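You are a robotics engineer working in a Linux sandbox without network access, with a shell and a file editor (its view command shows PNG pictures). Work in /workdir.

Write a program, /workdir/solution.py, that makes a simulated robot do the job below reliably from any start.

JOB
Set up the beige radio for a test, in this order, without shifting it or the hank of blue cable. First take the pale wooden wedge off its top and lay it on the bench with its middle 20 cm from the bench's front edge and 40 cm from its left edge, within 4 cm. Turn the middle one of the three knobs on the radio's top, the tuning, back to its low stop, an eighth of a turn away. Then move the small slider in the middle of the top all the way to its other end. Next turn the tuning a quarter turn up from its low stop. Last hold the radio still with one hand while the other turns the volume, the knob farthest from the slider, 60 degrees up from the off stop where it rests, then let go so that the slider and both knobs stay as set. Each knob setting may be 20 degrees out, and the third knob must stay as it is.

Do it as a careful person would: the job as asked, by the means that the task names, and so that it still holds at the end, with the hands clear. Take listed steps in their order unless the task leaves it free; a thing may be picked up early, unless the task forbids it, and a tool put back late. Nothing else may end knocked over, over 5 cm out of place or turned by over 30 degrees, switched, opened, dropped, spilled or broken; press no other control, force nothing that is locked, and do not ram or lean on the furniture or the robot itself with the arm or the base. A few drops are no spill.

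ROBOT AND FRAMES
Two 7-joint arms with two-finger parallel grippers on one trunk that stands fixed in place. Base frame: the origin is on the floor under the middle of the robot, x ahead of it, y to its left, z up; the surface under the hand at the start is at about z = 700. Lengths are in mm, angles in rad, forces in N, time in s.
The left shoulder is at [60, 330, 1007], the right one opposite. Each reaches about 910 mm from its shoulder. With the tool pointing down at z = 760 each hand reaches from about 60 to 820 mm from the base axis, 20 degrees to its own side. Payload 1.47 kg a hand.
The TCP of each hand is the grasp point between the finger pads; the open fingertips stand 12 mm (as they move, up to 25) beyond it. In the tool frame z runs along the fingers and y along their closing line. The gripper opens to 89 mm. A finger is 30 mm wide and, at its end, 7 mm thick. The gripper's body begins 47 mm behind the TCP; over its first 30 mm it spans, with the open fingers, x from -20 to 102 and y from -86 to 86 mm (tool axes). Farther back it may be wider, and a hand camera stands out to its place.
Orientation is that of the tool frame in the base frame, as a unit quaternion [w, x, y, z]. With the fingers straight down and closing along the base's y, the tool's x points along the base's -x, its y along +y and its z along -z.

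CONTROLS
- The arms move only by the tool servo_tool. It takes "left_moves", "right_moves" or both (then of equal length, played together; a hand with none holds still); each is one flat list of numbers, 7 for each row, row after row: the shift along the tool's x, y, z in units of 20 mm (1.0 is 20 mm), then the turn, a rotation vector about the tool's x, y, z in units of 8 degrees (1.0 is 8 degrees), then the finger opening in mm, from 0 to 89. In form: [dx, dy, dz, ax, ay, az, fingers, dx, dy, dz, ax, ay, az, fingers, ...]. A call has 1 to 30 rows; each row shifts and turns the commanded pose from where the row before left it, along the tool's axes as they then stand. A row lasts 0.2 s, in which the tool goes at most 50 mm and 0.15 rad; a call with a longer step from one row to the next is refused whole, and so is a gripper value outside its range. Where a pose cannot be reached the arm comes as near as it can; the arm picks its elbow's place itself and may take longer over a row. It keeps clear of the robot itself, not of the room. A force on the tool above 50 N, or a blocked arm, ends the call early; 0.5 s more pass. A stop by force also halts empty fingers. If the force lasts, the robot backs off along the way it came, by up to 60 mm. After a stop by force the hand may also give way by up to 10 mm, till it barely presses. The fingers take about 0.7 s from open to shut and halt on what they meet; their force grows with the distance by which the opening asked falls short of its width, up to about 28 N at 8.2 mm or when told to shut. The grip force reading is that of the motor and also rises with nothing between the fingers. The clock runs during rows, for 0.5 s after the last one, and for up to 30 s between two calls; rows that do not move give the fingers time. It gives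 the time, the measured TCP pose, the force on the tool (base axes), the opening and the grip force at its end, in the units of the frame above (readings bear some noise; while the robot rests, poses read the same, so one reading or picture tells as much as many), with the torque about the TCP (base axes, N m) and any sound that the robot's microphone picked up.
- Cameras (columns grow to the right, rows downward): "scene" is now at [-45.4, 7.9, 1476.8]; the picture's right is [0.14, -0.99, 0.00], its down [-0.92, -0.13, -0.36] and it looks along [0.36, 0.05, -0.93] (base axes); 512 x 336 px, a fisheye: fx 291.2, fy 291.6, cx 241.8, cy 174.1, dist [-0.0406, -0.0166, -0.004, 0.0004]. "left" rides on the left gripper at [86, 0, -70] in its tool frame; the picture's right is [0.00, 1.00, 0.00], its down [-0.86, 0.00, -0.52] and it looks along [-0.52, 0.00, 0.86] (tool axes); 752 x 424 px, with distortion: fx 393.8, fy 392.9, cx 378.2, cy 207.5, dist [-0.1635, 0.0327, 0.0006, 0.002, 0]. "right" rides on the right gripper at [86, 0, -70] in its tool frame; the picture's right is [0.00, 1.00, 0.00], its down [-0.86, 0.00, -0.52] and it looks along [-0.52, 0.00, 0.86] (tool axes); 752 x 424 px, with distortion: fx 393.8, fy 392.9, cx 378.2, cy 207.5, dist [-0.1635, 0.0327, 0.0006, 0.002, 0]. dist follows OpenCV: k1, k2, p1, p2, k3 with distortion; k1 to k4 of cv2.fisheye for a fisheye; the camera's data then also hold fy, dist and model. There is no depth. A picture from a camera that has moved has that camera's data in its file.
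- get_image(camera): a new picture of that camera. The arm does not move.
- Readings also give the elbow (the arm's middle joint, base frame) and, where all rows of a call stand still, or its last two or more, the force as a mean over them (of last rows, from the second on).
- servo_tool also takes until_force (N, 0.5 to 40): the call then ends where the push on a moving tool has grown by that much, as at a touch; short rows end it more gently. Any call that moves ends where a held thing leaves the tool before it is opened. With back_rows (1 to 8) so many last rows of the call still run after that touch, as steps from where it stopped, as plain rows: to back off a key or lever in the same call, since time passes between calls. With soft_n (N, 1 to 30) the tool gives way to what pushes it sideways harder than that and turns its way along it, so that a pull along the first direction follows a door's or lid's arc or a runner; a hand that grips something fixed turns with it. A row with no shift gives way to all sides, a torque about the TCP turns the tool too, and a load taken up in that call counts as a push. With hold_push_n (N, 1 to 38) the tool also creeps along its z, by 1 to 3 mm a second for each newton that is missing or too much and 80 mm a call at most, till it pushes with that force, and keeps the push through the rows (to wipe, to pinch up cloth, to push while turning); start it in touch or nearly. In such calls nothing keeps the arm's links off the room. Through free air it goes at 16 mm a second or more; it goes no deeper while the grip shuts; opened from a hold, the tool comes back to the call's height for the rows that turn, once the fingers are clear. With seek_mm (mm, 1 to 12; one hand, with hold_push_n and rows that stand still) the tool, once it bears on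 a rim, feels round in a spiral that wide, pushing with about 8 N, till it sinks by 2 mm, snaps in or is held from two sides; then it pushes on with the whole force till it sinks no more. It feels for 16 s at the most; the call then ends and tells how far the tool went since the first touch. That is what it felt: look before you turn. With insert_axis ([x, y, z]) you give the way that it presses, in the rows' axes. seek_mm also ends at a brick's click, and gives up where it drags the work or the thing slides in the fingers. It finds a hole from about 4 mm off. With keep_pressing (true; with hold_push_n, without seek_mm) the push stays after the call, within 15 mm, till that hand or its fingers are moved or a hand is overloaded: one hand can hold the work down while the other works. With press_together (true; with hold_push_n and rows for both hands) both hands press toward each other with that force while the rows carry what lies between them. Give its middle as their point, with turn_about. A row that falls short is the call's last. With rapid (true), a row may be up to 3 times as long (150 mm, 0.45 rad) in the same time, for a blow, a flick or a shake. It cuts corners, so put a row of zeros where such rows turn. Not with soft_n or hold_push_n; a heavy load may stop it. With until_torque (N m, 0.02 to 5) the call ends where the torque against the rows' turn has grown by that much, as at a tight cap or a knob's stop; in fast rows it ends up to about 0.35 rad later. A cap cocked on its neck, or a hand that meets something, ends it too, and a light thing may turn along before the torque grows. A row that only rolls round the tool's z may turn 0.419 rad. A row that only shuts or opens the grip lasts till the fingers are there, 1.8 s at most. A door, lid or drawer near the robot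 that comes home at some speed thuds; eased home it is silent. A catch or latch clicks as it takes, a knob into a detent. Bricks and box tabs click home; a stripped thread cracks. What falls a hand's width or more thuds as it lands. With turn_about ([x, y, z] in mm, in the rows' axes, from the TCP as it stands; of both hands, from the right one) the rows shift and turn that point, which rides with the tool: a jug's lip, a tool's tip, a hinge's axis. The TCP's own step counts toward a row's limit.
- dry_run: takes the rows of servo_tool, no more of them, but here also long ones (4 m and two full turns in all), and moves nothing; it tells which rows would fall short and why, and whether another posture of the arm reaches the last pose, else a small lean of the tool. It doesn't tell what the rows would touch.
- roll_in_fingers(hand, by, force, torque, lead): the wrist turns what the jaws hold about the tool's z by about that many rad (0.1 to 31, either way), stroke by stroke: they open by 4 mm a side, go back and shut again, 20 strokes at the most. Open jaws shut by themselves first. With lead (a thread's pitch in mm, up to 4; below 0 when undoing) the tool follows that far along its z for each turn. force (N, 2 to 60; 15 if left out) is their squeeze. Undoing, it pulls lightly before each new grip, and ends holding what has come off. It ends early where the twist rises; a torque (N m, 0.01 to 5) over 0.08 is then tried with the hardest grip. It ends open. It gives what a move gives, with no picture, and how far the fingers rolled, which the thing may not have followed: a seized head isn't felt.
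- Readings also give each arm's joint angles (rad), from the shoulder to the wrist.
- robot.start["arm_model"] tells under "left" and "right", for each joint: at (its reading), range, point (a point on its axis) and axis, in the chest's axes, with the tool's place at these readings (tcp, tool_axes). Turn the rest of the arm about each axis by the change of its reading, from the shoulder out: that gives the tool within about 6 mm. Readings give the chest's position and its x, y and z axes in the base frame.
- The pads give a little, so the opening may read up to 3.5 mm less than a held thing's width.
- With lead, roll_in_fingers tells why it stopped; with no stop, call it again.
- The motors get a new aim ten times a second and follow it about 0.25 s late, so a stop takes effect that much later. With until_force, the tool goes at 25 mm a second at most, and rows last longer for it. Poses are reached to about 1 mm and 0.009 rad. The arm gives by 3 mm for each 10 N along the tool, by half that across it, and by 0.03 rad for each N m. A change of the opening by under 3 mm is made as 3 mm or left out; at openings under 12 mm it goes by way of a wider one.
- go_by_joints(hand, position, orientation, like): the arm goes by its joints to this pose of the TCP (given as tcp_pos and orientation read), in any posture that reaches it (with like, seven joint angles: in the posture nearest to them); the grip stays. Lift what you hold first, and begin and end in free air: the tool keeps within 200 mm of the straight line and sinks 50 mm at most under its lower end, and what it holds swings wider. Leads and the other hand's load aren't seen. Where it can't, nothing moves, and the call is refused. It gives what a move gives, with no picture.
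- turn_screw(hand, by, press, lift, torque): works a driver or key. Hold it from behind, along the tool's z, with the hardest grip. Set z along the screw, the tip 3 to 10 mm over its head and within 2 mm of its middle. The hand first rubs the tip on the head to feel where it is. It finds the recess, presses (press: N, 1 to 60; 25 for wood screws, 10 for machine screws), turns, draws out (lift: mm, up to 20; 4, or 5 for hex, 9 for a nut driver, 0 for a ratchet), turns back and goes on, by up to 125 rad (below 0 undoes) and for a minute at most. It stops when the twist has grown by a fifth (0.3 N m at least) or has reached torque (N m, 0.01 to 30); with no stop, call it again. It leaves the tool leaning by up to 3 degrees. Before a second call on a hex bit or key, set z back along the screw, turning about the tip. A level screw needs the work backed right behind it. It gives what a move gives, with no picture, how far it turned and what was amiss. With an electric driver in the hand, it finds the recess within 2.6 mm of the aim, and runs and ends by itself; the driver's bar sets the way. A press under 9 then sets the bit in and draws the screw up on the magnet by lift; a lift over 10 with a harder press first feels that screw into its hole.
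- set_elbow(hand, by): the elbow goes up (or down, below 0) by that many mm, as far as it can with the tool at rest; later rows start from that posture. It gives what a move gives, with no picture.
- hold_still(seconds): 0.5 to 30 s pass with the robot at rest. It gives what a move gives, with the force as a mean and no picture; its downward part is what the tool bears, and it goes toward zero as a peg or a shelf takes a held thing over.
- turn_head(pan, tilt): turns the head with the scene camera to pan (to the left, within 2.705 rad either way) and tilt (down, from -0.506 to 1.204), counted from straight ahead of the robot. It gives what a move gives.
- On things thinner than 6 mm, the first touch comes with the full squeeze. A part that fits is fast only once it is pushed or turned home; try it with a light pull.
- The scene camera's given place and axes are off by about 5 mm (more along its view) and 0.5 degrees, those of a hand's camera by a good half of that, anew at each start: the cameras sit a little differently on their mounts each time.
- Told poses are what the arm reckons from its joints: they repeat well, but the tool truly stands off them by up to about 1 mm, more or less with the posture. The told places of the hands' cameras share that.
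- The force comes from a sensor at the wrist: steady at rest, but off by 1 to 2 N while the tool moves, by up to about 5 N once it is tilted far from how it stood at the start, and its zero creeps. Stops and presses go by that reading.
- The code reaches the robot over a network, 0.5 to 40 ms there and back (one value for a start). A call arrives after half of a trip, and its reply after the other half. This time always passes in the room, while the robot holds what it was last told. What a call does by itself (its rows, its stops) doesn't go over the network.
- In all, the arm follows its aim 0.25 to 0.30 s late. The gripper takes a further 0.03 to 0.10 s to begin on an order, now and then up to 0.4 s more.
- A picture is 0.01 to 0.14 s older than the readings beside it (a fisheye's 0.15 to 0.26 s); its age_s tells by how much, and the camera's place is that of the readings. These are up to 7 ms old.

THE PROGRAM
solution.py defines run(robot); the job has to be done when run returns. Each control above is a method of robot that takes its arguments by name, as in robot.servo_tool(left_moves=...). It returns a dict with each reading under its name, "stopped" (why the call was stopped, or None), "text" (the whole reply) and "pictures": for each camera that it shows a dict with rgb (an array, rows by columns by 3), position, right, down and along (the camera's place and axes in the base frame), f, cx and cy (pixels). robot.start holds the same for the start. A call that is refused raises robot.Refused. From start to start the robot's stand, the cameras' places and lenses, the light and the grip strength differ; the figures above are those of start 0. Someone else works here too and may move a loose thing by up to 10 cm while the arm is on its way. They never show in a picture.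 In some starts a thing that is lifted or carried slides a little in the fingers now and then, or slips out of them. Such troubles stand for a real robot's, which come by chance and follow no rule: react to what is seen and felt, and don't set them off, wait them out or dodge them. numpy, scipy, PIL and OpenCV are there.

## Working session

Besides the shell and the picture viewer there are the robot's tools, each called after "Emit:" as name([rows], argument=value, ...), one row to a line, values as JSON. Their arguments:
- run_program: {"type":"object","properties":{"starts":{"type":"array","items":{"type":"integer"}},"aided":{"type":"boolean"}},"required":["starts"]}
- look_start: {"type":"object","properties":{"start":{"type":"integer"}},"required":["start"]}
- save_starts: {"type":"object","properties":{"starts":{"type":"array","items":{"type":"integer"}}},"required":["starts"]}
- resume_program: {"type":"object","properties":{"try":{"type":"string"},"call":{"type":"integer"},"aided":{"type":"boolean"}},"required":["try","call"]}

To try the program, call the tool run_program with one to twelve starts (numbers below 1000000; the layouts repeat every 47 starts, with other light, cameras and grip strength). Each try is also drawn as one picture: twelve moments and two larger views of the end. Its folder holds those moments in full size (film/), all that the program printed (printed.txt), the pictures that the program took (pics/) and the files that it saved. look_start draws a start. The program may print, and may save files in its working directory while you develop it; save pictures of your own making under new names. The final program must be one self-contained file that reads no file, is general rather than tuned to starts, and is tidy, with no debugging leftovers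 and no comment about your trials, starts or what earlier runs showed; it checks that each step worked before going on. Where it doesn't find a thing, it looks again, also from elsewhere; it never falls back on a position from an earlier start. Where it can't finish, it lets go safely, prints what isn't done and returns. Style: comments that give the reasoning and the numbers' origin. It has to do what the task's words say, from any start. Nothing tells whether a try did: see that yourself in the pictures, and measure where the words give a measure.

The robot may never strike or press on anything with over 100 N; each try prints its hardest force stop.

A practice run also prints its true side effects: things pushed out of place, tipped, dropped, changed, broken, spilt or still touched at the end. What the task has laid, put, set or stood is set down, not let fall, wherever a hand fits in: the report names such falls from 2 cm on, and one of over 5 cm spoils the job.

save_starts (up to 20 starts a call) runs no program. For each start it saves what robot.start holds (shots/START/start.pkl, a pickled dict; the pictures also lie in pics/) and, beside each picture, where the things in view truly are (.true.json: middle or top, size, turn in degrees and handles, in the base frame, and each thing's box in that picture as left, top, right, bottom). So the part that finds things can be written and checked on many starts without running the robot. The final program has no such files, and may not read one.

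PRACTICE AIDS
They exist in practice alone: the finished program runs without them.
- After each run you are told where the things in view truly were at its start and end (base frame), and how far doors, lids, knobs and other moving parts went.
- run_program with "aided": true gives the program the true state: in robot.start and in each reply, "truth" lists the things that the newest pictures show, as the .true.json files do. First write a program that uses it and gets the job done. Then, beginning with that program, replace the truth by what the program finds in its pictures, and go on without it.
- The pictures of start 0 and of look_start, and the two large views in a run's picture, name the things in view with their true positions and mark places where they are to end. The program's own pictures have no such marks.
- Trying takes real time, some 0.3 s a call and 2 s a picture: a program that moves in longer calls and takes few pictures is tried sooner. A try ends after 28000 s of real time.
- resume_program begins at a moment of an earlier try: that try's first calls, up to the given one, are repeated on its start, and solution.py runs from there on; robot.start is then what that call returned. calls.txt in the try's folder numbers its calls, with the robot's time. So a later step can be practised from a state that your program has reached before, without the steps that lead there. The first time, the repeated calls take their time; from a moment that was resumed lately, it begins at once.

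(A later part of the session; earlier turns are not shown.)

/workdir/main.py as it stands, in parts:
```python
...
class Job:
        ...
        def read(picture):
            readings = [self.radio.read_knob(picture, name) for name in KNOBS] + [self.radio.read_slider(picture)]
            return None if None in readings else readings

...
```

Emit:
run_program(starts=[2718,31415,4669,57721,66260,7389,80085,91093,123457,299792,602214,987654])

```text
start 2718: the program ran to its end; ended at 258 s after 164 calls; force stops 0; side effects: none; picture: runs/020_start2718/film.png
truly, at the start (base frame, mm): pale wooden wedge middle [816.0, 50.0, 806.0], turned -90.0 degrees; repair bench top top [765.0, -152.0, 700.0], turned -90.0 degrees; radio tuning knob middle [791.0, -67.0, 806.0], turned to 45.0 degrees (shut 0.0, open 270.0); radio mode slider middle [790.0, -5.0, 803.0], slid to 0.0 (shut 0.0, open 12.0); portable radio middle [815.0, -4.0, 756.0], turned -90.0 degrees; radio volume knob middle [791.0, -90.0, 806.0], turned to 0.0 degrees (shut 0.0, open 270.0)
truly, at the end (base frame, mm): pale wooden wedge middle [609.0, 71.0, 706.0], turned -63.0 degrees; repair bench top top [765.0, -152.0, 700.0], turned -90.0 degrees; radio tuning knob middle [790.0, -67.0, 806.0], turned to 88.5 degrees (shut 0.0, open 270.0); radio mode slider middle [789.0, -17.0, 803.0], slid to 12.0 (shut 0.0, open 12.0); portable radio middle [814.0, -5.0, 756.0], turned -90.0 degrees; radio volume knob middle [790.0, -90.0, 806.0], turned to 60.3 degrees (shut 0.0, open 270.0); new four-inch woofer middle [760.0, 250.0, 724.0], turned -90.0 degrees; woofer screw middle [725.0, 380.0, 706.0], turned -14.0 degrees; woofer screw middle [745.0, 370.0, 706.0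], turned 76.0 degrees; radio tone knob middle [790.0, -44.0, 806.0], turned to 0.0 degrees (shut 0.0, open 270.0); screw dish middle [740.0, 385.0, 710.0], turned -90.0 degrees; woofer screw middle [734.0, 402.0, 706.0], turned 124.0 degrees; woofer screw middle [757.0, 391.0, 706.0], turned 34.0 degrees; insulating tape middle [880.0, 320.0, 709.0], turned -90.0 degrees; blue cable hank middle [882.0, 56.0, 762.0], turned -90.0 degrees; sanding block middle [900.0, 405.0, 715.0], turned 0.0 degrees
truly, parts that move: radio tuning knob turns from 0 (shut) to 270 (open) degrees: 45 at the start, 0 to 88.6 on the way, 88.5 at the end; radio mode slider slides from 0 (shut) to 12 (open) mm: 0 at the start, 0 to 12 on the way, 12 at the end; radio volume knob turns from 0 (shut) to 270 (open) degrees: 0 at the start, 0 to 60.3 on the way, 60.3 at the end; radio tone knob turns from 0 (shut) to 270 (open) degrees: 0 at the start, 0 to 0 on the way, 0 at the end; left bench drawer slides from 0 (shut) to 280 (open) mm: 0 at the start, 0 to 0 on the way, 0 at the end
Tuning 89, volume 60, third knob moved by -2 degrees; slider 0.0 mm from its end.
The radio is set up.

start 31415: the program ran to its end; ended at 260 s after 164 calls; force stops 0; side effects: none; picture: runs/020_start31415/film.png
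truly, at the start (base frame, mm): pale wooden wedge middle [766.0, 50.0, 806.0], turned -90.0 degrees; repair bench top top [715.0, -152.0, 700.0], turned -90.0 degrees; radio tuning knob middle [741.0, -67.0, 806.0], turned to 45.0 degrees (shut 0.0, open 270.0); radio mode slider middle [740.0, -5.0, 803.0], slid to 0.0 (shut 0.0, open 12.0); portable radio middle [765.0, -4.0, 756.0], turned -90.0 degrees; radio volume knob middle [741.0, -90.0, 806.0], turned to 0.0 degrees (shut 0.0, open 270.0)
truly, at the end (base frame, mm): pale wooden wedge middle [562.0, 66.0, 706.0], turned -62.0 degrees; repair bench top top [715.0, -152.0, 700.0], turned -90.0 degrees; radio tuning knob middle [740.0, -67.0, 806.0], turned to 90.0 degrees (shut 0.0, open 270.0); radio mode slider middle [739.0, -17.0, 803.0], slid to 12.0 (shut 0.0, open 12.0); portable radio middle [765.0, -5.0, 756.0], turned -90.0 degrees; radio volume knob middle [740.0, -90.0, 806.0], turned to 59.1 degrees (shut 0.0, open 270.0); new four-inch woofer middle [710.0, 250.0, 724.0], turned -90.0 degrees; woofer screw middle [675.0, 380.0, 706.0], turned -14.0 degrees; woofer screw middle [695.0, 370.0, 706.0], turned 76.0 degrees; radio tone knob middle [740.0, -44.0, 806.0], turned to 0.0 degrees (shut 0.0, open 270.0); screw dish middle [690.0, 385.0, 710.0], turned -90.0 degrees; woofer screw middle [684.0, 402.0, 706.0], turned 124.0 degrees; woofer screw middle [707.0, 391.0, 706.0], turned 34.0 degrees; insulating tape middle [830.0, 320.0, 709.0], turned -90.0 degrees; blue cable hank middle [832.0, 56.0, 762.0], turned -90.0 degrees; sanding block middle [850.0, 405.0, 715.0], turned 0.0 degrees
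truly, parts that move: radio tuning knob turns from 0 (shut) to 270 (open) degrees: 45 at the start, -0 to 90 on the way, 90 at the end; radio mode slider slides from 0 (shut) to 12 (open) mm: 0 at the start, 0 to 12 on the way, 12 at the end; radio volume knob turns from 0 (shut) to 270 (open) degrees: 0 at the start, 0 to 59.1 on the way, 59.1 at the end; radio tone knob turns from 0 (shut) to 270 (open) degrees: 0 at the start, 0 to 0 on the way, 0 at the end; left bench drawer slides from 0 (shut) to 280 (open) mm: 0 at the start, 0 to 0 on the way, 0 at the end
Tuning 90, volume 59, third knob moved by -1 degrees; slider 0.0 mm from its end.
The radio is set up.

start 4669: the program ran to its end; ended at 260 s after 163 calls; force stops 0; side effects: none; picture: runs/020_start4669/film.png
truly, at the start (base frame, mm): pale wooden wedge middle [766.0, 0.0, 806.0], turned -90.0 degrees; repair bench top top [715.0, -202.0, 700.0], turned -90.0 degrees; radio tuning knob middle [741.0, -117.0, 806.0], turned to 45.0 degrees (shut 0.0, open 270.0); radio mode slider middle [740.0, -55.0, 803.0], slid to 0.0 (shut 0.0, open 12.0); portable radio middle [765.0, -55.0, 756.0], turned -90.0 degrees; radio volume knob middle [741.0, -140.0, 806.0], turned to 0.0 degrees (shut 0.0, open 270.0)
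truly, at the end (base frame, mm): pale wooden wedge middle [563.0, 21.0, 706.0], turned -63.0 degrees; repair bench top top [715.0, -202.0, 700.0], turned -90.0 degrees; radio tuning knob middle [740.0, -117.0, 806.0], turned to 90.9 degrees (shut 0.0, open 270.0); radio mode slider middle [739.0, -67.0, 803.0], slid to 12.0 (shut 0.0, open 12.0); portable radio middle [764.0, -55.0, 756.0], turned -90.0 degrees; radio volume knob middle [739.0, -140.0, 806.0], turned to 60.7 degrees (shut 0.0, open 270.0); new four-inch woofer middle [710.0, 200.0, 724.0], turned -90.0 degrees; woofer screw middle [675.0, 329.0, 706.0], turned -14.0 degrees; woofer screw middle [696.0, 320.0, 706.0], turned 76.0 degrees; radio tone knob middle [740.0, -94.0, 806.0], turned to 0.0 degrees (shut 0.0, open 270.0); screw dish middle [690.0, 335.0, 710.0], turned -90.0 degrees; woofer screw middle [684.0, 352.0, 706.0], turned 124.0 degrees; woofer screw middle [707.0, 341.0, 706.0], turned 34.0 degrees; insulating tape middle [830.0, 270.0, 709.0], turned -90.0 degrees; blue cable hank middle [832.0, 6.0, 762.0], turned -90.0 degrees; sanding block middle [850.0, 355.0, 715.0], turned 0.0 degrees
truly, parts that move: radio tuning knob turns from 0 (shut) to 270 (open) degrees: 45 at the start, 0.1 to 90.9 on the way, 90.9 at the end; radio mode slider slides from 0 (shut) to 12 (open) mm: 0 at the start, 0 to 12 on the way, 12 at the end; radio volume knob turns from 0 (shut) to 270 (open) degrees: 0 at the start, 0 to 60.7 on the way, 60.7 at the end; radio tone knob turns from 0 (shut) to 270 (open) degrees: 0 at the start, 0 to 0 on the way, 0 at the end; left bench drawer slides from 0 (shut) to 280 (open) mm: 0 at the start, 0 to 0 on the way, 0 at the end
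Tuning 90, volume 61, third knob moved by -1 degrees; slider 0.0 mm from its end.
The radio is set up.

start 57721: the program ran to its end; ended at 267 s after 163 calls; force stops 0; side effects: none; picture: runs/020_start57721/film.png
truly, at the start (base frame, mm): pale wooden wedge middle [716.0, 100.0, 806.0], turned -90.0 degrees; repair bench top top [665.0, -102.0, 700.0], turned -90.0 degrees; radio tuning knob middle [691.0, -17.0, 806.0], turned to 45.0 degrees (shut 0.0, open 270.0); radio mode slider middle [690.0, 45.0, 803.0], slid to 0.0 (shut 0.0, open 12.0); portable radio middle [715.0, 45.0, 756.0], turned -90.0 degrees; radio volume knob middle [691.0, -40.0, 806.0], turned to 0.0 degrees (shut 0.0, open 270.0)
truly, at the end (base frame, mm): pale wooden wedge middle [511.0, 123.0, 706.0], turned -62.0 degrees; repair bench top top [665.0, -102.0, 700.0], turned -90.0 degrees; radio tuning knob middle [690.0, -17.0, 806.0], turned to 89.4 degrees (shut 0.0, open 270.0); radio mode slider middle [690.0, 33.0, 803.0], slid to 12.0 (shut 0.0, open 12.0); portable radio middle [715.0, 45.0, 756.0], turned -90.0 degrees; radio volume knob middle [690.0, -40.0, 806.0], turned to 60.3 degrees (shut 0.0, open 270.0); new four-inch woofer middle [660.0, 300.0, 724.0], turned -90.0 degrees; woofer screw middle [625.0, 429.0, 706.0], turned -14.0 degrees; woofer screw middle [646.0, 420.0, 706.0], turned 76.0 degrees; screw dish middle [640.0, 435.0, 710.0], turned -90.0 degrees; radio tone knob middle [691.0, 6.0, 806.0], turned to 0.0 degrees (shut 0.0, open 270.0); woofer screw middle [634.0, 452.0, 706.0], turned 124.0 degrees; woofer screw middle [657.0, 441.0, 706.0], turned 34.0 degrees; insulating tape middle [780.0, 370.0, 709.0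], turned -90.0 degrees; blue cable hank middle [782.0, 106.0, 762.0], turned -90.0 degrees; sanding block middle [800.0, 455.0, 715.0], turned 0.0 degrees
truly, parts that move: radio tuning knob turns from 0 (shut) to 270 (open) degrees: 45 at the start, -0 to 89.4 on the way, 89.4 at the end; radio mode slider slides from 0 (shut) to 12 (open) mm: 0 at the start, 0 to 12 on the way, 12 at the end; radio volume knob turns from 0 (shut) to 270 (open) degrees: 0 at the start, 0 to 60.3 on the way, 60.3 at the end; radio tone knob turns from 0 (shut) to 270 (open) degrees: 0 at the start, 0 to 0 on the way, 0 at the end; left bench drawer slides from 0 (shut) to 280 (open) mm: 0 at the start, 0 to 0 on the way, 0 at the end; right bench drawer slides from 0 (shut) to 280 (open) mm: 0 at the start, 0 to 0 on the way, 0 at the end
Tuning 89, volume 61, third knob moved by 2 degrees; slider 0.0 mm from its end.
The radio is set up.

start 66260: the program ran to its end; ended at 261 s after 166 calls; force stops 0; side effects: none; picture: runs/020_start66260/film.png
truly, at the start (base frame, mm): pale wooden wedge middle [816.0, 50.0, 806.0], turned -90.0 degrees; repair bench top top [765.0, -152.0, 700.0], turned -90.0 degrees; radio tuning knob middle [791.0, -67.0, 806.0], turned to 45.0 degrees (shut 0.0, open 270.0); portable radio middle [815.0, -5.0, 756.0], turned -90.0 degrees; radio volume knob middle [791.0, -90.0, 806.0], turned to 0.0 degrees (shut 0.0, open 270.0)
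truly, at the end (base frame, mm): pale wooden wedge middle [615.0, 71.0, 706.0], turned -62.0 degrees; repair bench top top [765.0, -152.0, 700.0], turned -90.0 degrees; radio tuning knob middle [789.0, -67.0, 806.0], turned to 93.0 degrees (shut 0.0, open 270.0); radio mode slider middle [789.0, -17.0, 803.0], slid to 12.0 (shut 0.0, open 12.0); portable radio middle [814.0, -4.0, 756.0], turned -90.0 degrees; radio volume knob middle [789.0, -90.0, 806.0], turned to 60.6 degrees (shut 0.0, open 270.0); new four-inch woofer middle [760.0, 250.0, 724.0], turned -90.0 degrees; woofer screw middle [725.0, 379.0, 706.0], turned -14.0 degrees; woofer screw middle [746.0, 370.0, 706.0], turned 76.0 degrees; radio tone knob middle [790.0, -44.0, 806.0], turned to 0.0 degrees (shut 0.0, open 270.0); screw dish middle [740.0, 385.0, 710.0], turned -90.0 degrees; woofer screw middle [734.0, 402.0, 706.0], turned 124.0 degrees; woofer screw middle [757.0, 391.0, 706.0], turned 34.0 degrees; insulating tape middle [880.0, 320.0, 709.0], turned -90.0 degrees; blue cable hank middle [882.0, 56.0, 762.0], turned -90.0 degrees; sanding block middle [900.0, 405.0, 715.0], turned 0.0 degrees
truly, parts that move: radio tuning knob turns from 0 (shut) to 270 (open) degrees: 45 at the start, -0 to 93 on the way, 93 at the end; radio volume knob turns from 0 (shut) to 270 (open) degrees: 0 at the start, 0 to 60.6 on the way, 60.6 at the end; radio tone knob turns from 0 (shut) to 270 (open) degrees: 0 at the start, 0 to 0 on the way, 0 at the end; radio mode slider slides from 0 (shut) to 12 (open) mm: 0 at the start, 0 to 12 on the way, 12 at the end; left bench drawer slides from 0 (shut) to 280 (open) mm: 0 at the start, 0 to 0 on the way, 0 at the end
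Tuning 92, volume 61, third knob moved by -1 degrees; slider 0.0 mm from its end.
The radio is set up.

start 7389: the program ran to its end; ended at 259 s after 163 calls; force stops 0; side effects: none; picture: runs/020_start7389/film.png
truly, at the start (base frame, mm): pale wooden wedge middle [716.0, 100.0, 806.0], turned -90.0 degrees; repair bench top top [665.0, -102.0, 700.0], turned -90.0 degrees; radio tuning knob middle [691.0, -17.0, 806.0], turned to 45.0 degrees (shut 0.0, open 270.0); radio mode slider middle [690.0, 45.0, 803.0], slid to 0.0 (shut 0.0, open 12.0); portable radio middle [715.0, 45.0, 756.0], turned -90.0 degrees; radio volume knob middle [691.0, -40.0, 806.0], turned to 0.0 degrees (shut 0.0, open 270.0); new four-inch woofer middle [660.0, 300.0, 724.0], turned -90.0 degrees; radio tone knob middle [691.0, 6.0, 806.0], turned to 0.0 degrees (shut 0.0, open 270.0)
truly, at the end (base frame, mm): pale wooden wedge middle [511.0, 116.0, 706.0], turned -62.0 degrees; repair bench top top [665.0, -102.0, 700.0], turned -90.0 degrees; radio tuning knob middle [690.0, -17.0, 806.0], turned to 90.4 degrees (shut 0.0, open 270.0); radio mode slider middle [689.0, 33.0, 803.0], slid to 12.0 (shut 0.0, open 12.0); portable radio middle [715.0, 45.0, 756.0], turned -90.0 degrees; radio volume knob middle [690.0, -40.0, 806.0], turned to 60.0 degrees (shut 0.0, open 270.0); new four-inch woofer middle [660.0, 300.0, 724.0], turned -90.0 degrees; woofer screw middle [625.0, 429.0, 706.0], turned -14.0 degrees; woofer screw middle [646.0, 420.0, 706.0], turned 76.0 degrees; radio tone knob middle [690.0, 6.0, 806.0], turned to 0.0 degrees (shut 0.0, open 270.0); screw dish middle [640.0, 435.0, 710.0], turned -90.0 degrees; woofer screw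 middle [634.0, 452.0, 706.0], turned 124.0 degrees; woofer screw middle [657.0, 441.0, 706.0], turned 34.0 degrees; insulating tape middle [780.0, 370.0, 709.0], turned -90.0 degrees; blue cable hank middle [782.0, 106.0, 762.0], turned -90.0 degrees; sanding block middle [800.0, 455.0, 715.0], turned 0.0 degrees
truly, parts that move: radio tuning knob turns from 0 (shut) to 270 (open) degrees: 45 at the start, 0 to 90.4 on the way, 90.4 at the end; radio mode slider slides from 0 (shut) to 12 (open) mm: 0 at the start, 0 to 12 on the way, 12 at the end; radio volume knob turns from 0 (shut) to 270 (open) degrees: 0 at the start, 0 to 60 on the way, 60 at the end; radio tone knob turns from 0 (shut) to 270 (open) degrees: 0 at the start, 0 to 0 on the way, 0 at the end; left bench drawer slides from 0 (shut) to 280 (open) mm: 0 at the start, 0 to 0 on the way, 0 at the end; right bench drawer slides from 0 (shut) to 280 (open) mm: 0 at the start, 0 to 0 on the way, 0 at the end
Tuning 91, volume 62, third knob moved by -0 degrees; slider 0.0 mm from its end.
The radio is set up.

start 80085: the program ran to its end; ended at 258 s after 165 calls; force stops 0; side effects: none; picture: runs/020_start80085/film.png
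truly, at the start (base frame, mm): pale wooden wedge middle [766.0, 50.0, 806.0], turned -90.0 degrees; repair bench top top [715.0, -152.0, 700.0], turned -90.0 degrees; radio tuning knob middle [741.0, -67.0, 806.0], turned to 45.0 degrees (shut 0.0, open 270.0); radio mode slider middle [740.0, -5.0, 803.0], slid to 0.0 (shut 0.0, open 12.0); portable radio middle [765.0, -4.0, 756.0], turned -90.0 degrees; radio volume knob middle [741.0, -90.0, 806.0], turned to 0.0 degrees (shut 0.0, open 270.0); radio tone knob middle [741.0, -44.0, 806.0], turned to 0.0 degrees (shut 0.0, open 270.0)
truly, at the end (base frame, mm): pale wooden wedge middle [561.0, 61.0, 706.0], turned -63.0 degrees; repair bench top top [715.0, -152.0, 700.0], turned -90.0 degrees; radio tuning knob middle [741.0, -67.0, 806.0], turned to 88.2 degrees (shut 0.0, open 270.0); radio mode slider middle [740.0, -17.0, 803.0], slid to 12.0 (shut 0.0, open 12.0); portable radio middle [765.0, -4.0, 756.0], turned -90.0 degrees; radio volume knob middle [741.0, -90.0, 806.0], turned to 62.1 degrees (shut 0.0, open 270.0); new four-inch woofer middle [710.0, 250.0, 724.0], turned -90.0 degrees; woofer screw middle [675.0, 380.0, 706.0], turned -14.0 degrees; woofer screw middle [695.0, 370.0, 706.0], turned 76.0 degrees; radio tone knob middle [741.0, -44.0, 806.0], turned to 0.0 degrees (shut 0.0, open 270.0); screw dish middle [690.0, 385.0, 710.0], turned -90.0 degrees; woofer screw middle [684.0, 402.0, 706.0], turned 124.0 degrees; woofer screw middle [707.0, 391.0, 706.0], turned 34.0 degrees; insulating tape middle [830.0, 320.0, 709.0], turned -90.0 degrees; blue cable hank middle [832.0, 56.0, 762.0], turned -90.0 degrees; sanding block middle [850.0, 405.0, 715.0], turned 0.0 degrees
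truly, parts that move: radio tuning knob turns from 0 (shut) to 270 (open) degrees: 45 at the start, 0 to 88.2 on the way, 88.2 at the end; radio mode slider slides from 0 (shut) to 12 (open) mm: 0 at the start, 0 to 12 on the way, 12 at the end; radio volume knob turns from 0 (shut) to 270 (open) degrees: 0 at the start, 0 to 62.1 on the way, 62.1 at the end; radio tone knob turns from 0 (shut) to 270 (open) degrees: 0 at the start, 0 to 0 on the way, 0 at the end; left bench drawer slides from 0 (shut) to 280 (open) mm: 0 at the start, 0 to 0 on the way, 0 at the end; right bench drawer slides from 0 (shut) to 280 (open) mm: 0 at the start, 0 to 0 on the way, 0 at the end
Tuning 88, volume 61, third knob moved by 0 degrees; slider 0.0 mm from its end.
The radio is set up.

start 91093: the program ran to its end; ended at 266 s after 162 calls; force stops 0; side effects: none; picture: runs/020_start91093/film.png
truly, at the start (base frame, mm): pale wooden wedge middle [716.0, 50.0, 806.0], turned -90.0 degrees; repair bench top top [665.0, -152.0, 700.0], turned -90.0 degrees; radio tuning knob middle [691.0, -67.0, 806.0], turned to 45.0 degrees (shut 0.0, open 270.0); radio mode slider middle [690.0, -5.0, 803.0], slid to 0.0 (shut 0.0, open 12.0); portable radio middle [715.0, -4.0, 756.0], turned -90.0 degrees; radio volume knob middle [691.0, -90.0, 806.0], turned to 0.0 degrees (shut 0.0, open 270.0); radio tone knob middle [691.0, -44.0, 806.0], turned to 0.0 degrees (shut 0.0, open 270.0); new four-inch woofer middle [660.0, 250.0, 724.0], turned -90.0 degrees
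truly, at the end (base frame, mm): pale wooden wedge middle [515.0, 72.0, 706.0], turned -62.0 degrees; repair bench top top [665.0, -152.0, 700.0], turned -90.0 degrees; radio tuning knob middle [690.0, -67.0, 806.0], turned to 91.4 degrees (shut 0.0, open 270.0); radio mode slider middle [689.0, -17.0, 803.0], slid to 12.0 (shut 0.0, open 12.0); portable radio middle [714.0, -4.0, 756.0], turned -90.0 degrees; radio volume knob middle [690.0, -90.0, 806.0], turned to 61.7 degrees (shut 0.0, open 270.0); new four-inch woofer middle [660.0, 250.0, 724.0], turned -90.0 degrees; woofer screw middle [625.0, 380.0, 706.0], turned -14.0 degrees; radio tone knob middle [690.0, -44.0, 806.0], turned to 0.0 degrees (shut 0.0, open 270.0); woofer screw middle [645.0, 370.0, 706.0], turned 76.0 degrees; screw dish middle [640.0, 385.0, 710.0], turned -90.0 degrees; woofer screw middle [634.0, 402.0, 706.0], turned 124.0 degrees; woofer screw middle [657.0, 391.0, 706.0], turned 34.0 degrees; insulating tape middle [780.0, 320.0, 709.0], turned -90.0 degrees; blue cable hank middle [782.0, 56.0, 762.0], turned -90.0 degrees; sanding block middle [800.0, 405.0, 715.0], turned 0.0 degrees
truly, parts that move: radio tuning knob turns from 0 (shut) to 270 (open) degrees: 45 at the start, -0 to 91.4 on the way, 91.4 at the end; radio mode slider slides from 0 (shut) to 12 (open) mm: 0 at the start, 0 to 12 on the way, 12 at the end; radio volume knob turns from 0 (shut) to 270 (open) degrees: 0 at the start, 0 to 61.7 on the way, 61.7 at the end; radio tone knob turns from 0 (shut) to 270 (open) degrees: 0 at the start, 0 to 0 on the way, 0 at the end; left bench drawer slides from 0 (shut) to 280 (open) mm: 0 at the start, 0 to 0 on the way, 0 at the end
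Tuning 90, volume 61, third knob moved by -2 degrees; slider 0.0 mm from its end.
The radio is set up.

start 123457: the program ran to its end; ended at 266 s after 164 calls; force stops 0; side effects: none; picture: runs/020_start123457/film.png
truly, at the start (base frame, mm): pale wooden wedge middle [816.0, 50.0, 806.0], turned -90.0 degrees; repair bench top top [765.0, -152.0, 700.0], turned -90.0 degrees; radio tuning knob middle [791.0, -67.0, 806.0], turned to 45.0 degrees (shut 0.0, open 270.0); portable radio middle [815.0, -4.0, 756.0], turned -90.0 degrees; radio volume knob middle [791.0, -90.0, 806.0], turned to 0.0 degrees (shut 0.0, open 270.0)
truly, at the end (base frame, mm): pale wooden wedge middle [610.0, 71.0, 706.0], turned -62.0 degrees; repair bench top top [765.0, -152.0, 700.0], turned -90.0 degrees; radio tuning knob middle [790.0, -67.0, 806.0], turned to 90.7 degrees (shut 0.0, open 270.0); radio mode slider middle [789.0, -17.0, 803.0], slid to 12.0 (shut 0.0, open 12.0); portable radio middle [814.0, -4.0, 756.0], turned -90.0 degrees; radio volume knob middle [790.0, -90.0, 806.0], turned to 61.0 degrees (shut 0.0, open 270.0); new four-inch woofer middle [760.0, 250.0, 724.0], turned -90.0 degrees; woofer screw middle [725.0, 380.0, 706.0], turned -14.0 degrees; woofer screw middle [745.0, 370.0, 706.0], turned 76.0 degrees; radio tone knob middle [790.0, -44.0, 806.0], turned to 0.0 degrees (shut 0.0, open 270.0); screw dish middle [740.0, 385.0, 710.0], turned -90.0 degrees; woofer screw middle [734.0, 402.0, 706.0], turned 124.0 degrees; woofer screw middle [757.0, 391.0, 706.0], turned 34.0 degrees; insulating tape middle [880.0, 320.0, 709.0], turned -90.0 degrees; blue cable hank middle [882.0, 56.0, 762.0], turned -90.0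 degrees; sanding block middle [900.0, 405.0, 715.0], turned 0.0 degrees
truly, parts that move: radio tuning knob turns from 0 (shut) to 270 (open) degrees: 45 at the start, -0 to 90.7 on the way, 90.7 at the end; radio volume knob turns from 0 (shut) to 270 (open) degrees: 0 at the start, 0 to 61 on the way, 61 at the end; radio tone knob turns from 0 (shut) to 270 (open) degrees: 0 at the start, 0 to 0 on the way, 0 at the end; radio mode slider slides from 0 (shut) to 12 (open) mm: 0 at the start, 0 to 12 on the way, 12 at the end; left bench drawer slides from 0 (shut) to 280 (open) mm: 0 at the start, 0 to 0 on the way, 0 at the end; right bench drawer slides from 0 (shut) to 280 (open) mm: 0 at the start, 0 to 0 on the way, 0 at the end
Tuning 92, volume 61, third knob moved by 1 degrees; slider 0.0 mm from its end.
The radio is set up.

start 299792: the program ran to its end; ended at 262 s after 160 calls; force stops 0; side effects: none; picture: runs/020_start299792/film.png
truly, at the start (base frame, mm): pale wooden wedge middle [766.0, 0.0, 806.0], turned -90.0 degrees; repair bench top top [715.0, -202.0, 700.0], turned -90.0 degrees; radio tuning knob middle [741.0, -117.0, 806.0], turned to 45.0 degrees (shut 0.0, open 270.0); radio mode slider middle [740.0, -55.0, 803.0], slid to 0.0 (shut 0.0, open 12.0); portable radio middle [765.0, -54.0, 756.0], turned -90.0 degrees; radio volume knob middle [741.0, -140.0, 806.0], turned to 0.0 degrees (shut 0.0, open 270.0)
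truly, at the end (base frame, mm): pale wooden wedge middle [563.0, 13.0, 706.0], turned -63.0 degrees; repair bench top top [715.0, -202.0, 700.0], turned -90.0 degrees; radio tuning knob middle [741.0, -117.0, 806.0], turned to 89.4 degrees (shut 0.0, open 270.0); radio mode slider middle [740.0, -67.0, 803.0], slid to 12.0 (shut 0.0, open 12.0); portable radio middle [765.0, -55.0, 756.0], turned -90.0 degrees; radio volume knob middle [741.0, -140.0, 806.0], turned to 58.2 degrees (shut 0.0, open 270.0); new four-inch woofer middle [710.0, 200.0, 724.0], turned -90.0 degrees; woofer screw middle [675.0, 330.0, 706.0], turned -14.0 degrees; radio tone knob middle [741.0, -94.0, 806.0], turned to 0.0 degrees (shut 0.0, open 270.0); woofer screw middle [695.0, 320.0, 706.0], turned 76.0 degrees; screw dish middle [690.0, 335.0, 710.0], turned -90.0 degrees; woofer screw middle [684.0, 352.0, 706.0], turned 124.0 degrees; woofer screw middle [707.0, 341.0, 706.0], turned 34.0 degrees; insulating tape middle [830.0, 270.0, 709.0], turned -90.0 degrees; blue cable hank middle [832.0, 6.0, 762.0], turned -90.0 degrees; sanding block middle [850.0, 355.0, 715.0], turned 0.0 degrees
truly, parts that move: radio tuning knob turns from 0 (shut) to 270 (open) degrees: 45 at the start, 0 to 89.4 on the way, 89.4 at the end; radio mode slider slides from 0 (shut) to 12 (open) mm: 0 at the start, 0 to 12 on the way, 12 at the end; radio volume knob turns from 0 (shut) to 270 (open) degrees: 0 at the start, 0 to 58.2 on the way, 58.2 at the end; radio tone knob turns from 0 (shut) to 270 (open) degrees: 0 at the start, 0 to 0 on the way, 0 at the end; left bench drawer slides from 0 (shut) to 280 (open) mm: 0 at the start, 0 to 0 on the way, 0 at the end; right bench drawer slides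 from 0 (shut) to 280 (open) mm: 0 at the start, 0 to 0 on the way, 0 at the end
Tuning 89, volume 59, third knob moved by 1 degrees; slider 0.0 mm from its end.
The radio is set up.

start 602214: the program ran to its end; ended at 263 s after 163 calls; force stops 0; side effects: none; picture: runs/020_start602214/film.png
truly, at the start (base frame, mm): pale wooden wedge middle [816.0, 50.0, 806.0], turned -90.0 degrees; repair bench top top [765.0, -152.0, 700.0], turned -90.0 degrees; radio tuning knob middle [791.0, -67.0, 806.0], turned to 45.0 degrees (shut 0.0, open 270.0); radio mode slider middle [790.0, -5.0, 803.0], slid to 0.0 (shut 0.0, open 12.0); portable radio middle [815.0, -5.0, 756.0], turned -90.0 degrees; radio volume knob middle [791.0, -90.0, 806.0], turned to 0.0 degrees (shut 0.0, open 270.0)
truly, at the end (base frame, mm): pale wooden wedge middle [612.0, 73.0, 706.0], turned -61.0 degrees; repair bench top top [765.0, -152.0, 700.0], turned -90.0 degrees; radio tuning knob middle [790.0, -67.0, 806.0], turned to 91.2 degrees (shut 0.0, open 270.0); radio mode slider middle [789.0, -17.0, 803.0], slid to 12.0 (shut 0.0, open 12.0); portable radio middle [814.0, -5.0, 756.0], turned -90.0 degrees; radio volume knob middle [790.0, -90.0, 806.0], turned to 65.5 degrees (shut 0.0, open 270.0); new four-inch woofer middle [760.0, 250.0, 724.0], turned -90.0 degrees; woofer screw middle [725.0, 379.0, 706.0], turned -14.0 degrees; woofer screw middle [746.0, 370.0, 706.0], turned 76.0 degrees; screw dish middle [740.0, 385.0, 710.0], turned -90.0 degrees; radio tone knob middle [790.0, -44.0, 806.0], turned to 0.0 degrees (shut 0.0, open 270.0); woofer screw middle [734.0, 402.0, 706.0], turned 124.0 degrees; woofer screw middle [757.0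, 391.0, 706.0], turned 34.0 degrees; insulating tape middle [880.0, 320.0, 709.0], turned -90.0 degrees; blue cable hank middle [881.0, 55.0, 762.0], turned -90.0 degrees; sanding block middle [900.0, 405.0, 715.0], turned 0.0 degrees
truly, parts that move: radio tuning knob turns from 0 (shut) to 270 (open) degrees: 45 at the start, 0 to 91.2 on the way, 91.2 at the end; radio mode slider slides from 0 (shut) to 12 (open) mm: 0 at the start, 0 to 12 on the way, 12 at the end; radio volume knob turns from 0 (shut) to 270 (open) degrees: 0 at the start, 0 to 65.7 on the way, 65.5 at the end; radio tone knob turns from 0 (shut) to 270 (open) degrees: 0 at the start, 0 to 0 on the way, 0 at the end; left bench drawer slides from 0 (shut) to 280 (open) mm: 0 at the start, 0 to 0 on the way, 0 at the end; right bench drawer slides from 0 (shut) to 280 (open) mm: 0 at the start, 0 to 0 on the way, 0 at the end
Tuning 91, volume 65, third knob moved by 1 degrees; slider 0.0 mm from its end.
The radio is set up.

start 987654: the program ran to its end; ended at 257 s after 164 calls; force stops 0; side effects: none; picture: runs/020_start987654/film.png
truly, at the start (base frame, mm): pale wooden wedge middle [816.0, 50.0, 806.0], turned -90.0 degrees; repair bench top top [765.0, -152.0, 700.0], turned -90.0 degrees; radio tuning knob middle [791.0, -67.0, 806.0], turned to 45.0 degrees (shut 0.0, open 270.0); radio mode slider middle [790.0, -5.0, 803.0], slid to 0.0 (shut 0.0, open 12.0); portable radio middle [815.0, -5.0, 756.0], turned -90.0 degrees; radio volume knob middle [791.0, -90.0, 806.0], turned to 0.0 degrees (shut 0.0, open 270.0)
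truly, at the end (base frame, mm): pale wooden wedge middle [611.0, 66.0, 706.0], turned -63.0 degrees; repair bench top top [765.0, -152.0, 700.0], turned -90.0 degrees; radio tuning knob middle [791.0, -68.0, 806.0], turned to 89.1 degrees (shut 0.0, open 270.0); radio mode slider middle [790.0, -18.0, 803.0], slid to 12.0 (shut 0.0, open 12.0); portable radio middle [815.0, -5.0, 756.0], turned -90.0 degrees; radio volume knob middle [792.0, -91.0, 806.0], turned to 61.1 degrees (shut 0.0, open 270.0); new four-inch woofer middle [760.0, 250.0, 724.0], turned -90.0 degrees; woofer screw middle [725.0, 379.0, 706.0], turned -14.0 degrees; woofer screw middle [746.0, 370.0, 706.0], turned 76.0 degrees; radio tone knob middle [791.0, -45.0, 806.0], turned to 0.0 degrees (shut 0.0, open 270.0); screw dish middle [740.0, 385.0, 710.0], turned -90.0 degrees; woofer screw middle [734.0, 402.0, 706.0], turned 124.0 degrees; woofer screw middle [757.0, 391.0, 706.0], turned 34.0 degrees; insulating tape middle [880.0, 320.0, 709.0], turned -90.0 degrees; blue cable hank middle [882.0, 56.0, 762.0], turned -90.0 degrees; sanding block middle [900.0, 405.0, 715.0], turned 0.0 degrees
truly, parts that move: radio tuning knob turns from 0 (shut) to 270 (open) degrees: 45 at the start, 0 to 89.1 on the way, 89.1 at the end; radio mode slider slides from 0 (shut) to 12 (open) mm: 0 at the start, 0 to 12 on the way, 12 at the end; radio volume knob turns from 0 (shut) to 270 (open) degrees: 0 at the start, 0 to 61.1 on the way, 61.1 at the end; radio tone knob turns from 0 (shut) to 270 (open) degrees: 0 at the start, 0 to 0 on the way, 0 at the end; left bench drawer slides from 0 (shut) to 280 (open) mm: 0 at the start, 0 to 0 on the way, 0 at the end; right bench drawer slides from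 0 (shut) to 280 (open) mm: 0 at the start, 0 to 0 on the way, 0 at the end
Tuning 89, volume 61, third knob moved by -1 degrees; slider 0.0 mm from its end.
The radio is set up.
```

```bash
cd /workdir && md5sum solution.py main.py && wc -l solution.py && python3 -c "import ast;ast.parse(open('solution.py').read());print('parses')" && grep -nE "open\(|pickle|truth|imread|imwrite|np\.load|np\.save" solution.py; sed -n 1,70p solution.py
```

```text
14dc0f121eb8af21720fbefcab1654aa  solution.py
14dc0f121eb8af21720fbefcab1654aa  main.py
838 solution.py
parses
"""Set up the beige radio for a test.

The left hand's camera finds the bench's front left corner. The right hand's
camera is calibrated on the scene, then finds the radio by the marks on its top.
The right hand lays the wedge down, turns the knobs and pushes the slider; the
left hand presses on the radio while the volume is turned. Every step looks,
acts on what it sees, and looks again until the picture shows it done.

Lengths are in mm, forces in N, angles in degrees. A point on a level plane is
a complex number x + iy, so that turning it is a product.
"""
import itertools
from collections import namedtuple

import cv2
import numpy as np
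from scipy import ndimage, optimize
from scipy.spatial.transform import Rotation


class Trouble(Exception):
    """Something was not seen, reached or felt as it has to be."""


# ------------------------------------------------------------------ outlines

def turned(degrees):
    return np.exp(1j * np.radians(degrees))


def xyz(point, z):
    point = np.asarray(point)
    return np.stack(np.broadcast_arrays(point.real, point.imag, z), axis=-1)


def chain(*corners):
    """An outline: points 0.5 mm apart (row 0) and their normals (row 1).

    The normals point to the left of the way, which is the brighter side.
    """
    parts = []
    for a, b in zip(corners, corners[1:]):
        count = round(2 * abs(b - a))
        parts.append([a + (b - a) * (np.arange(count) + 0.5) / count, np.full(count, 1j * (b - a) / abs(b - a))])
    return np.hstack(parts)


def box(low, high):
    """The outline of a bright rectangle, from two opposite corners."""
    return chain(low, complex(high.real, low.imag), high, complex(low.real, high.imag), low)


def disc(middle, radius):
    """The outline of a bright disc."""
    outward = turned(np.linspace(0, 360, round(4 * np.pi * radius), endpoint=False))
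    return np.array([middle + radius * outward, -outward])


def dark(outline):
    """The same outline with its bright and dark sides swapped."""
    return outline * [[1], [-1]]


# --------------------------------------------------------------- the things

# From the task: the bench's rough height, and the wedge's place, counted from
# the bench's front left corner.
BENCH_HEIGHT = 700
WEDGE_GOAL = 200 - 400j
BENCH_CORNER = chain(250 + 0j, 0j, -400j)
```

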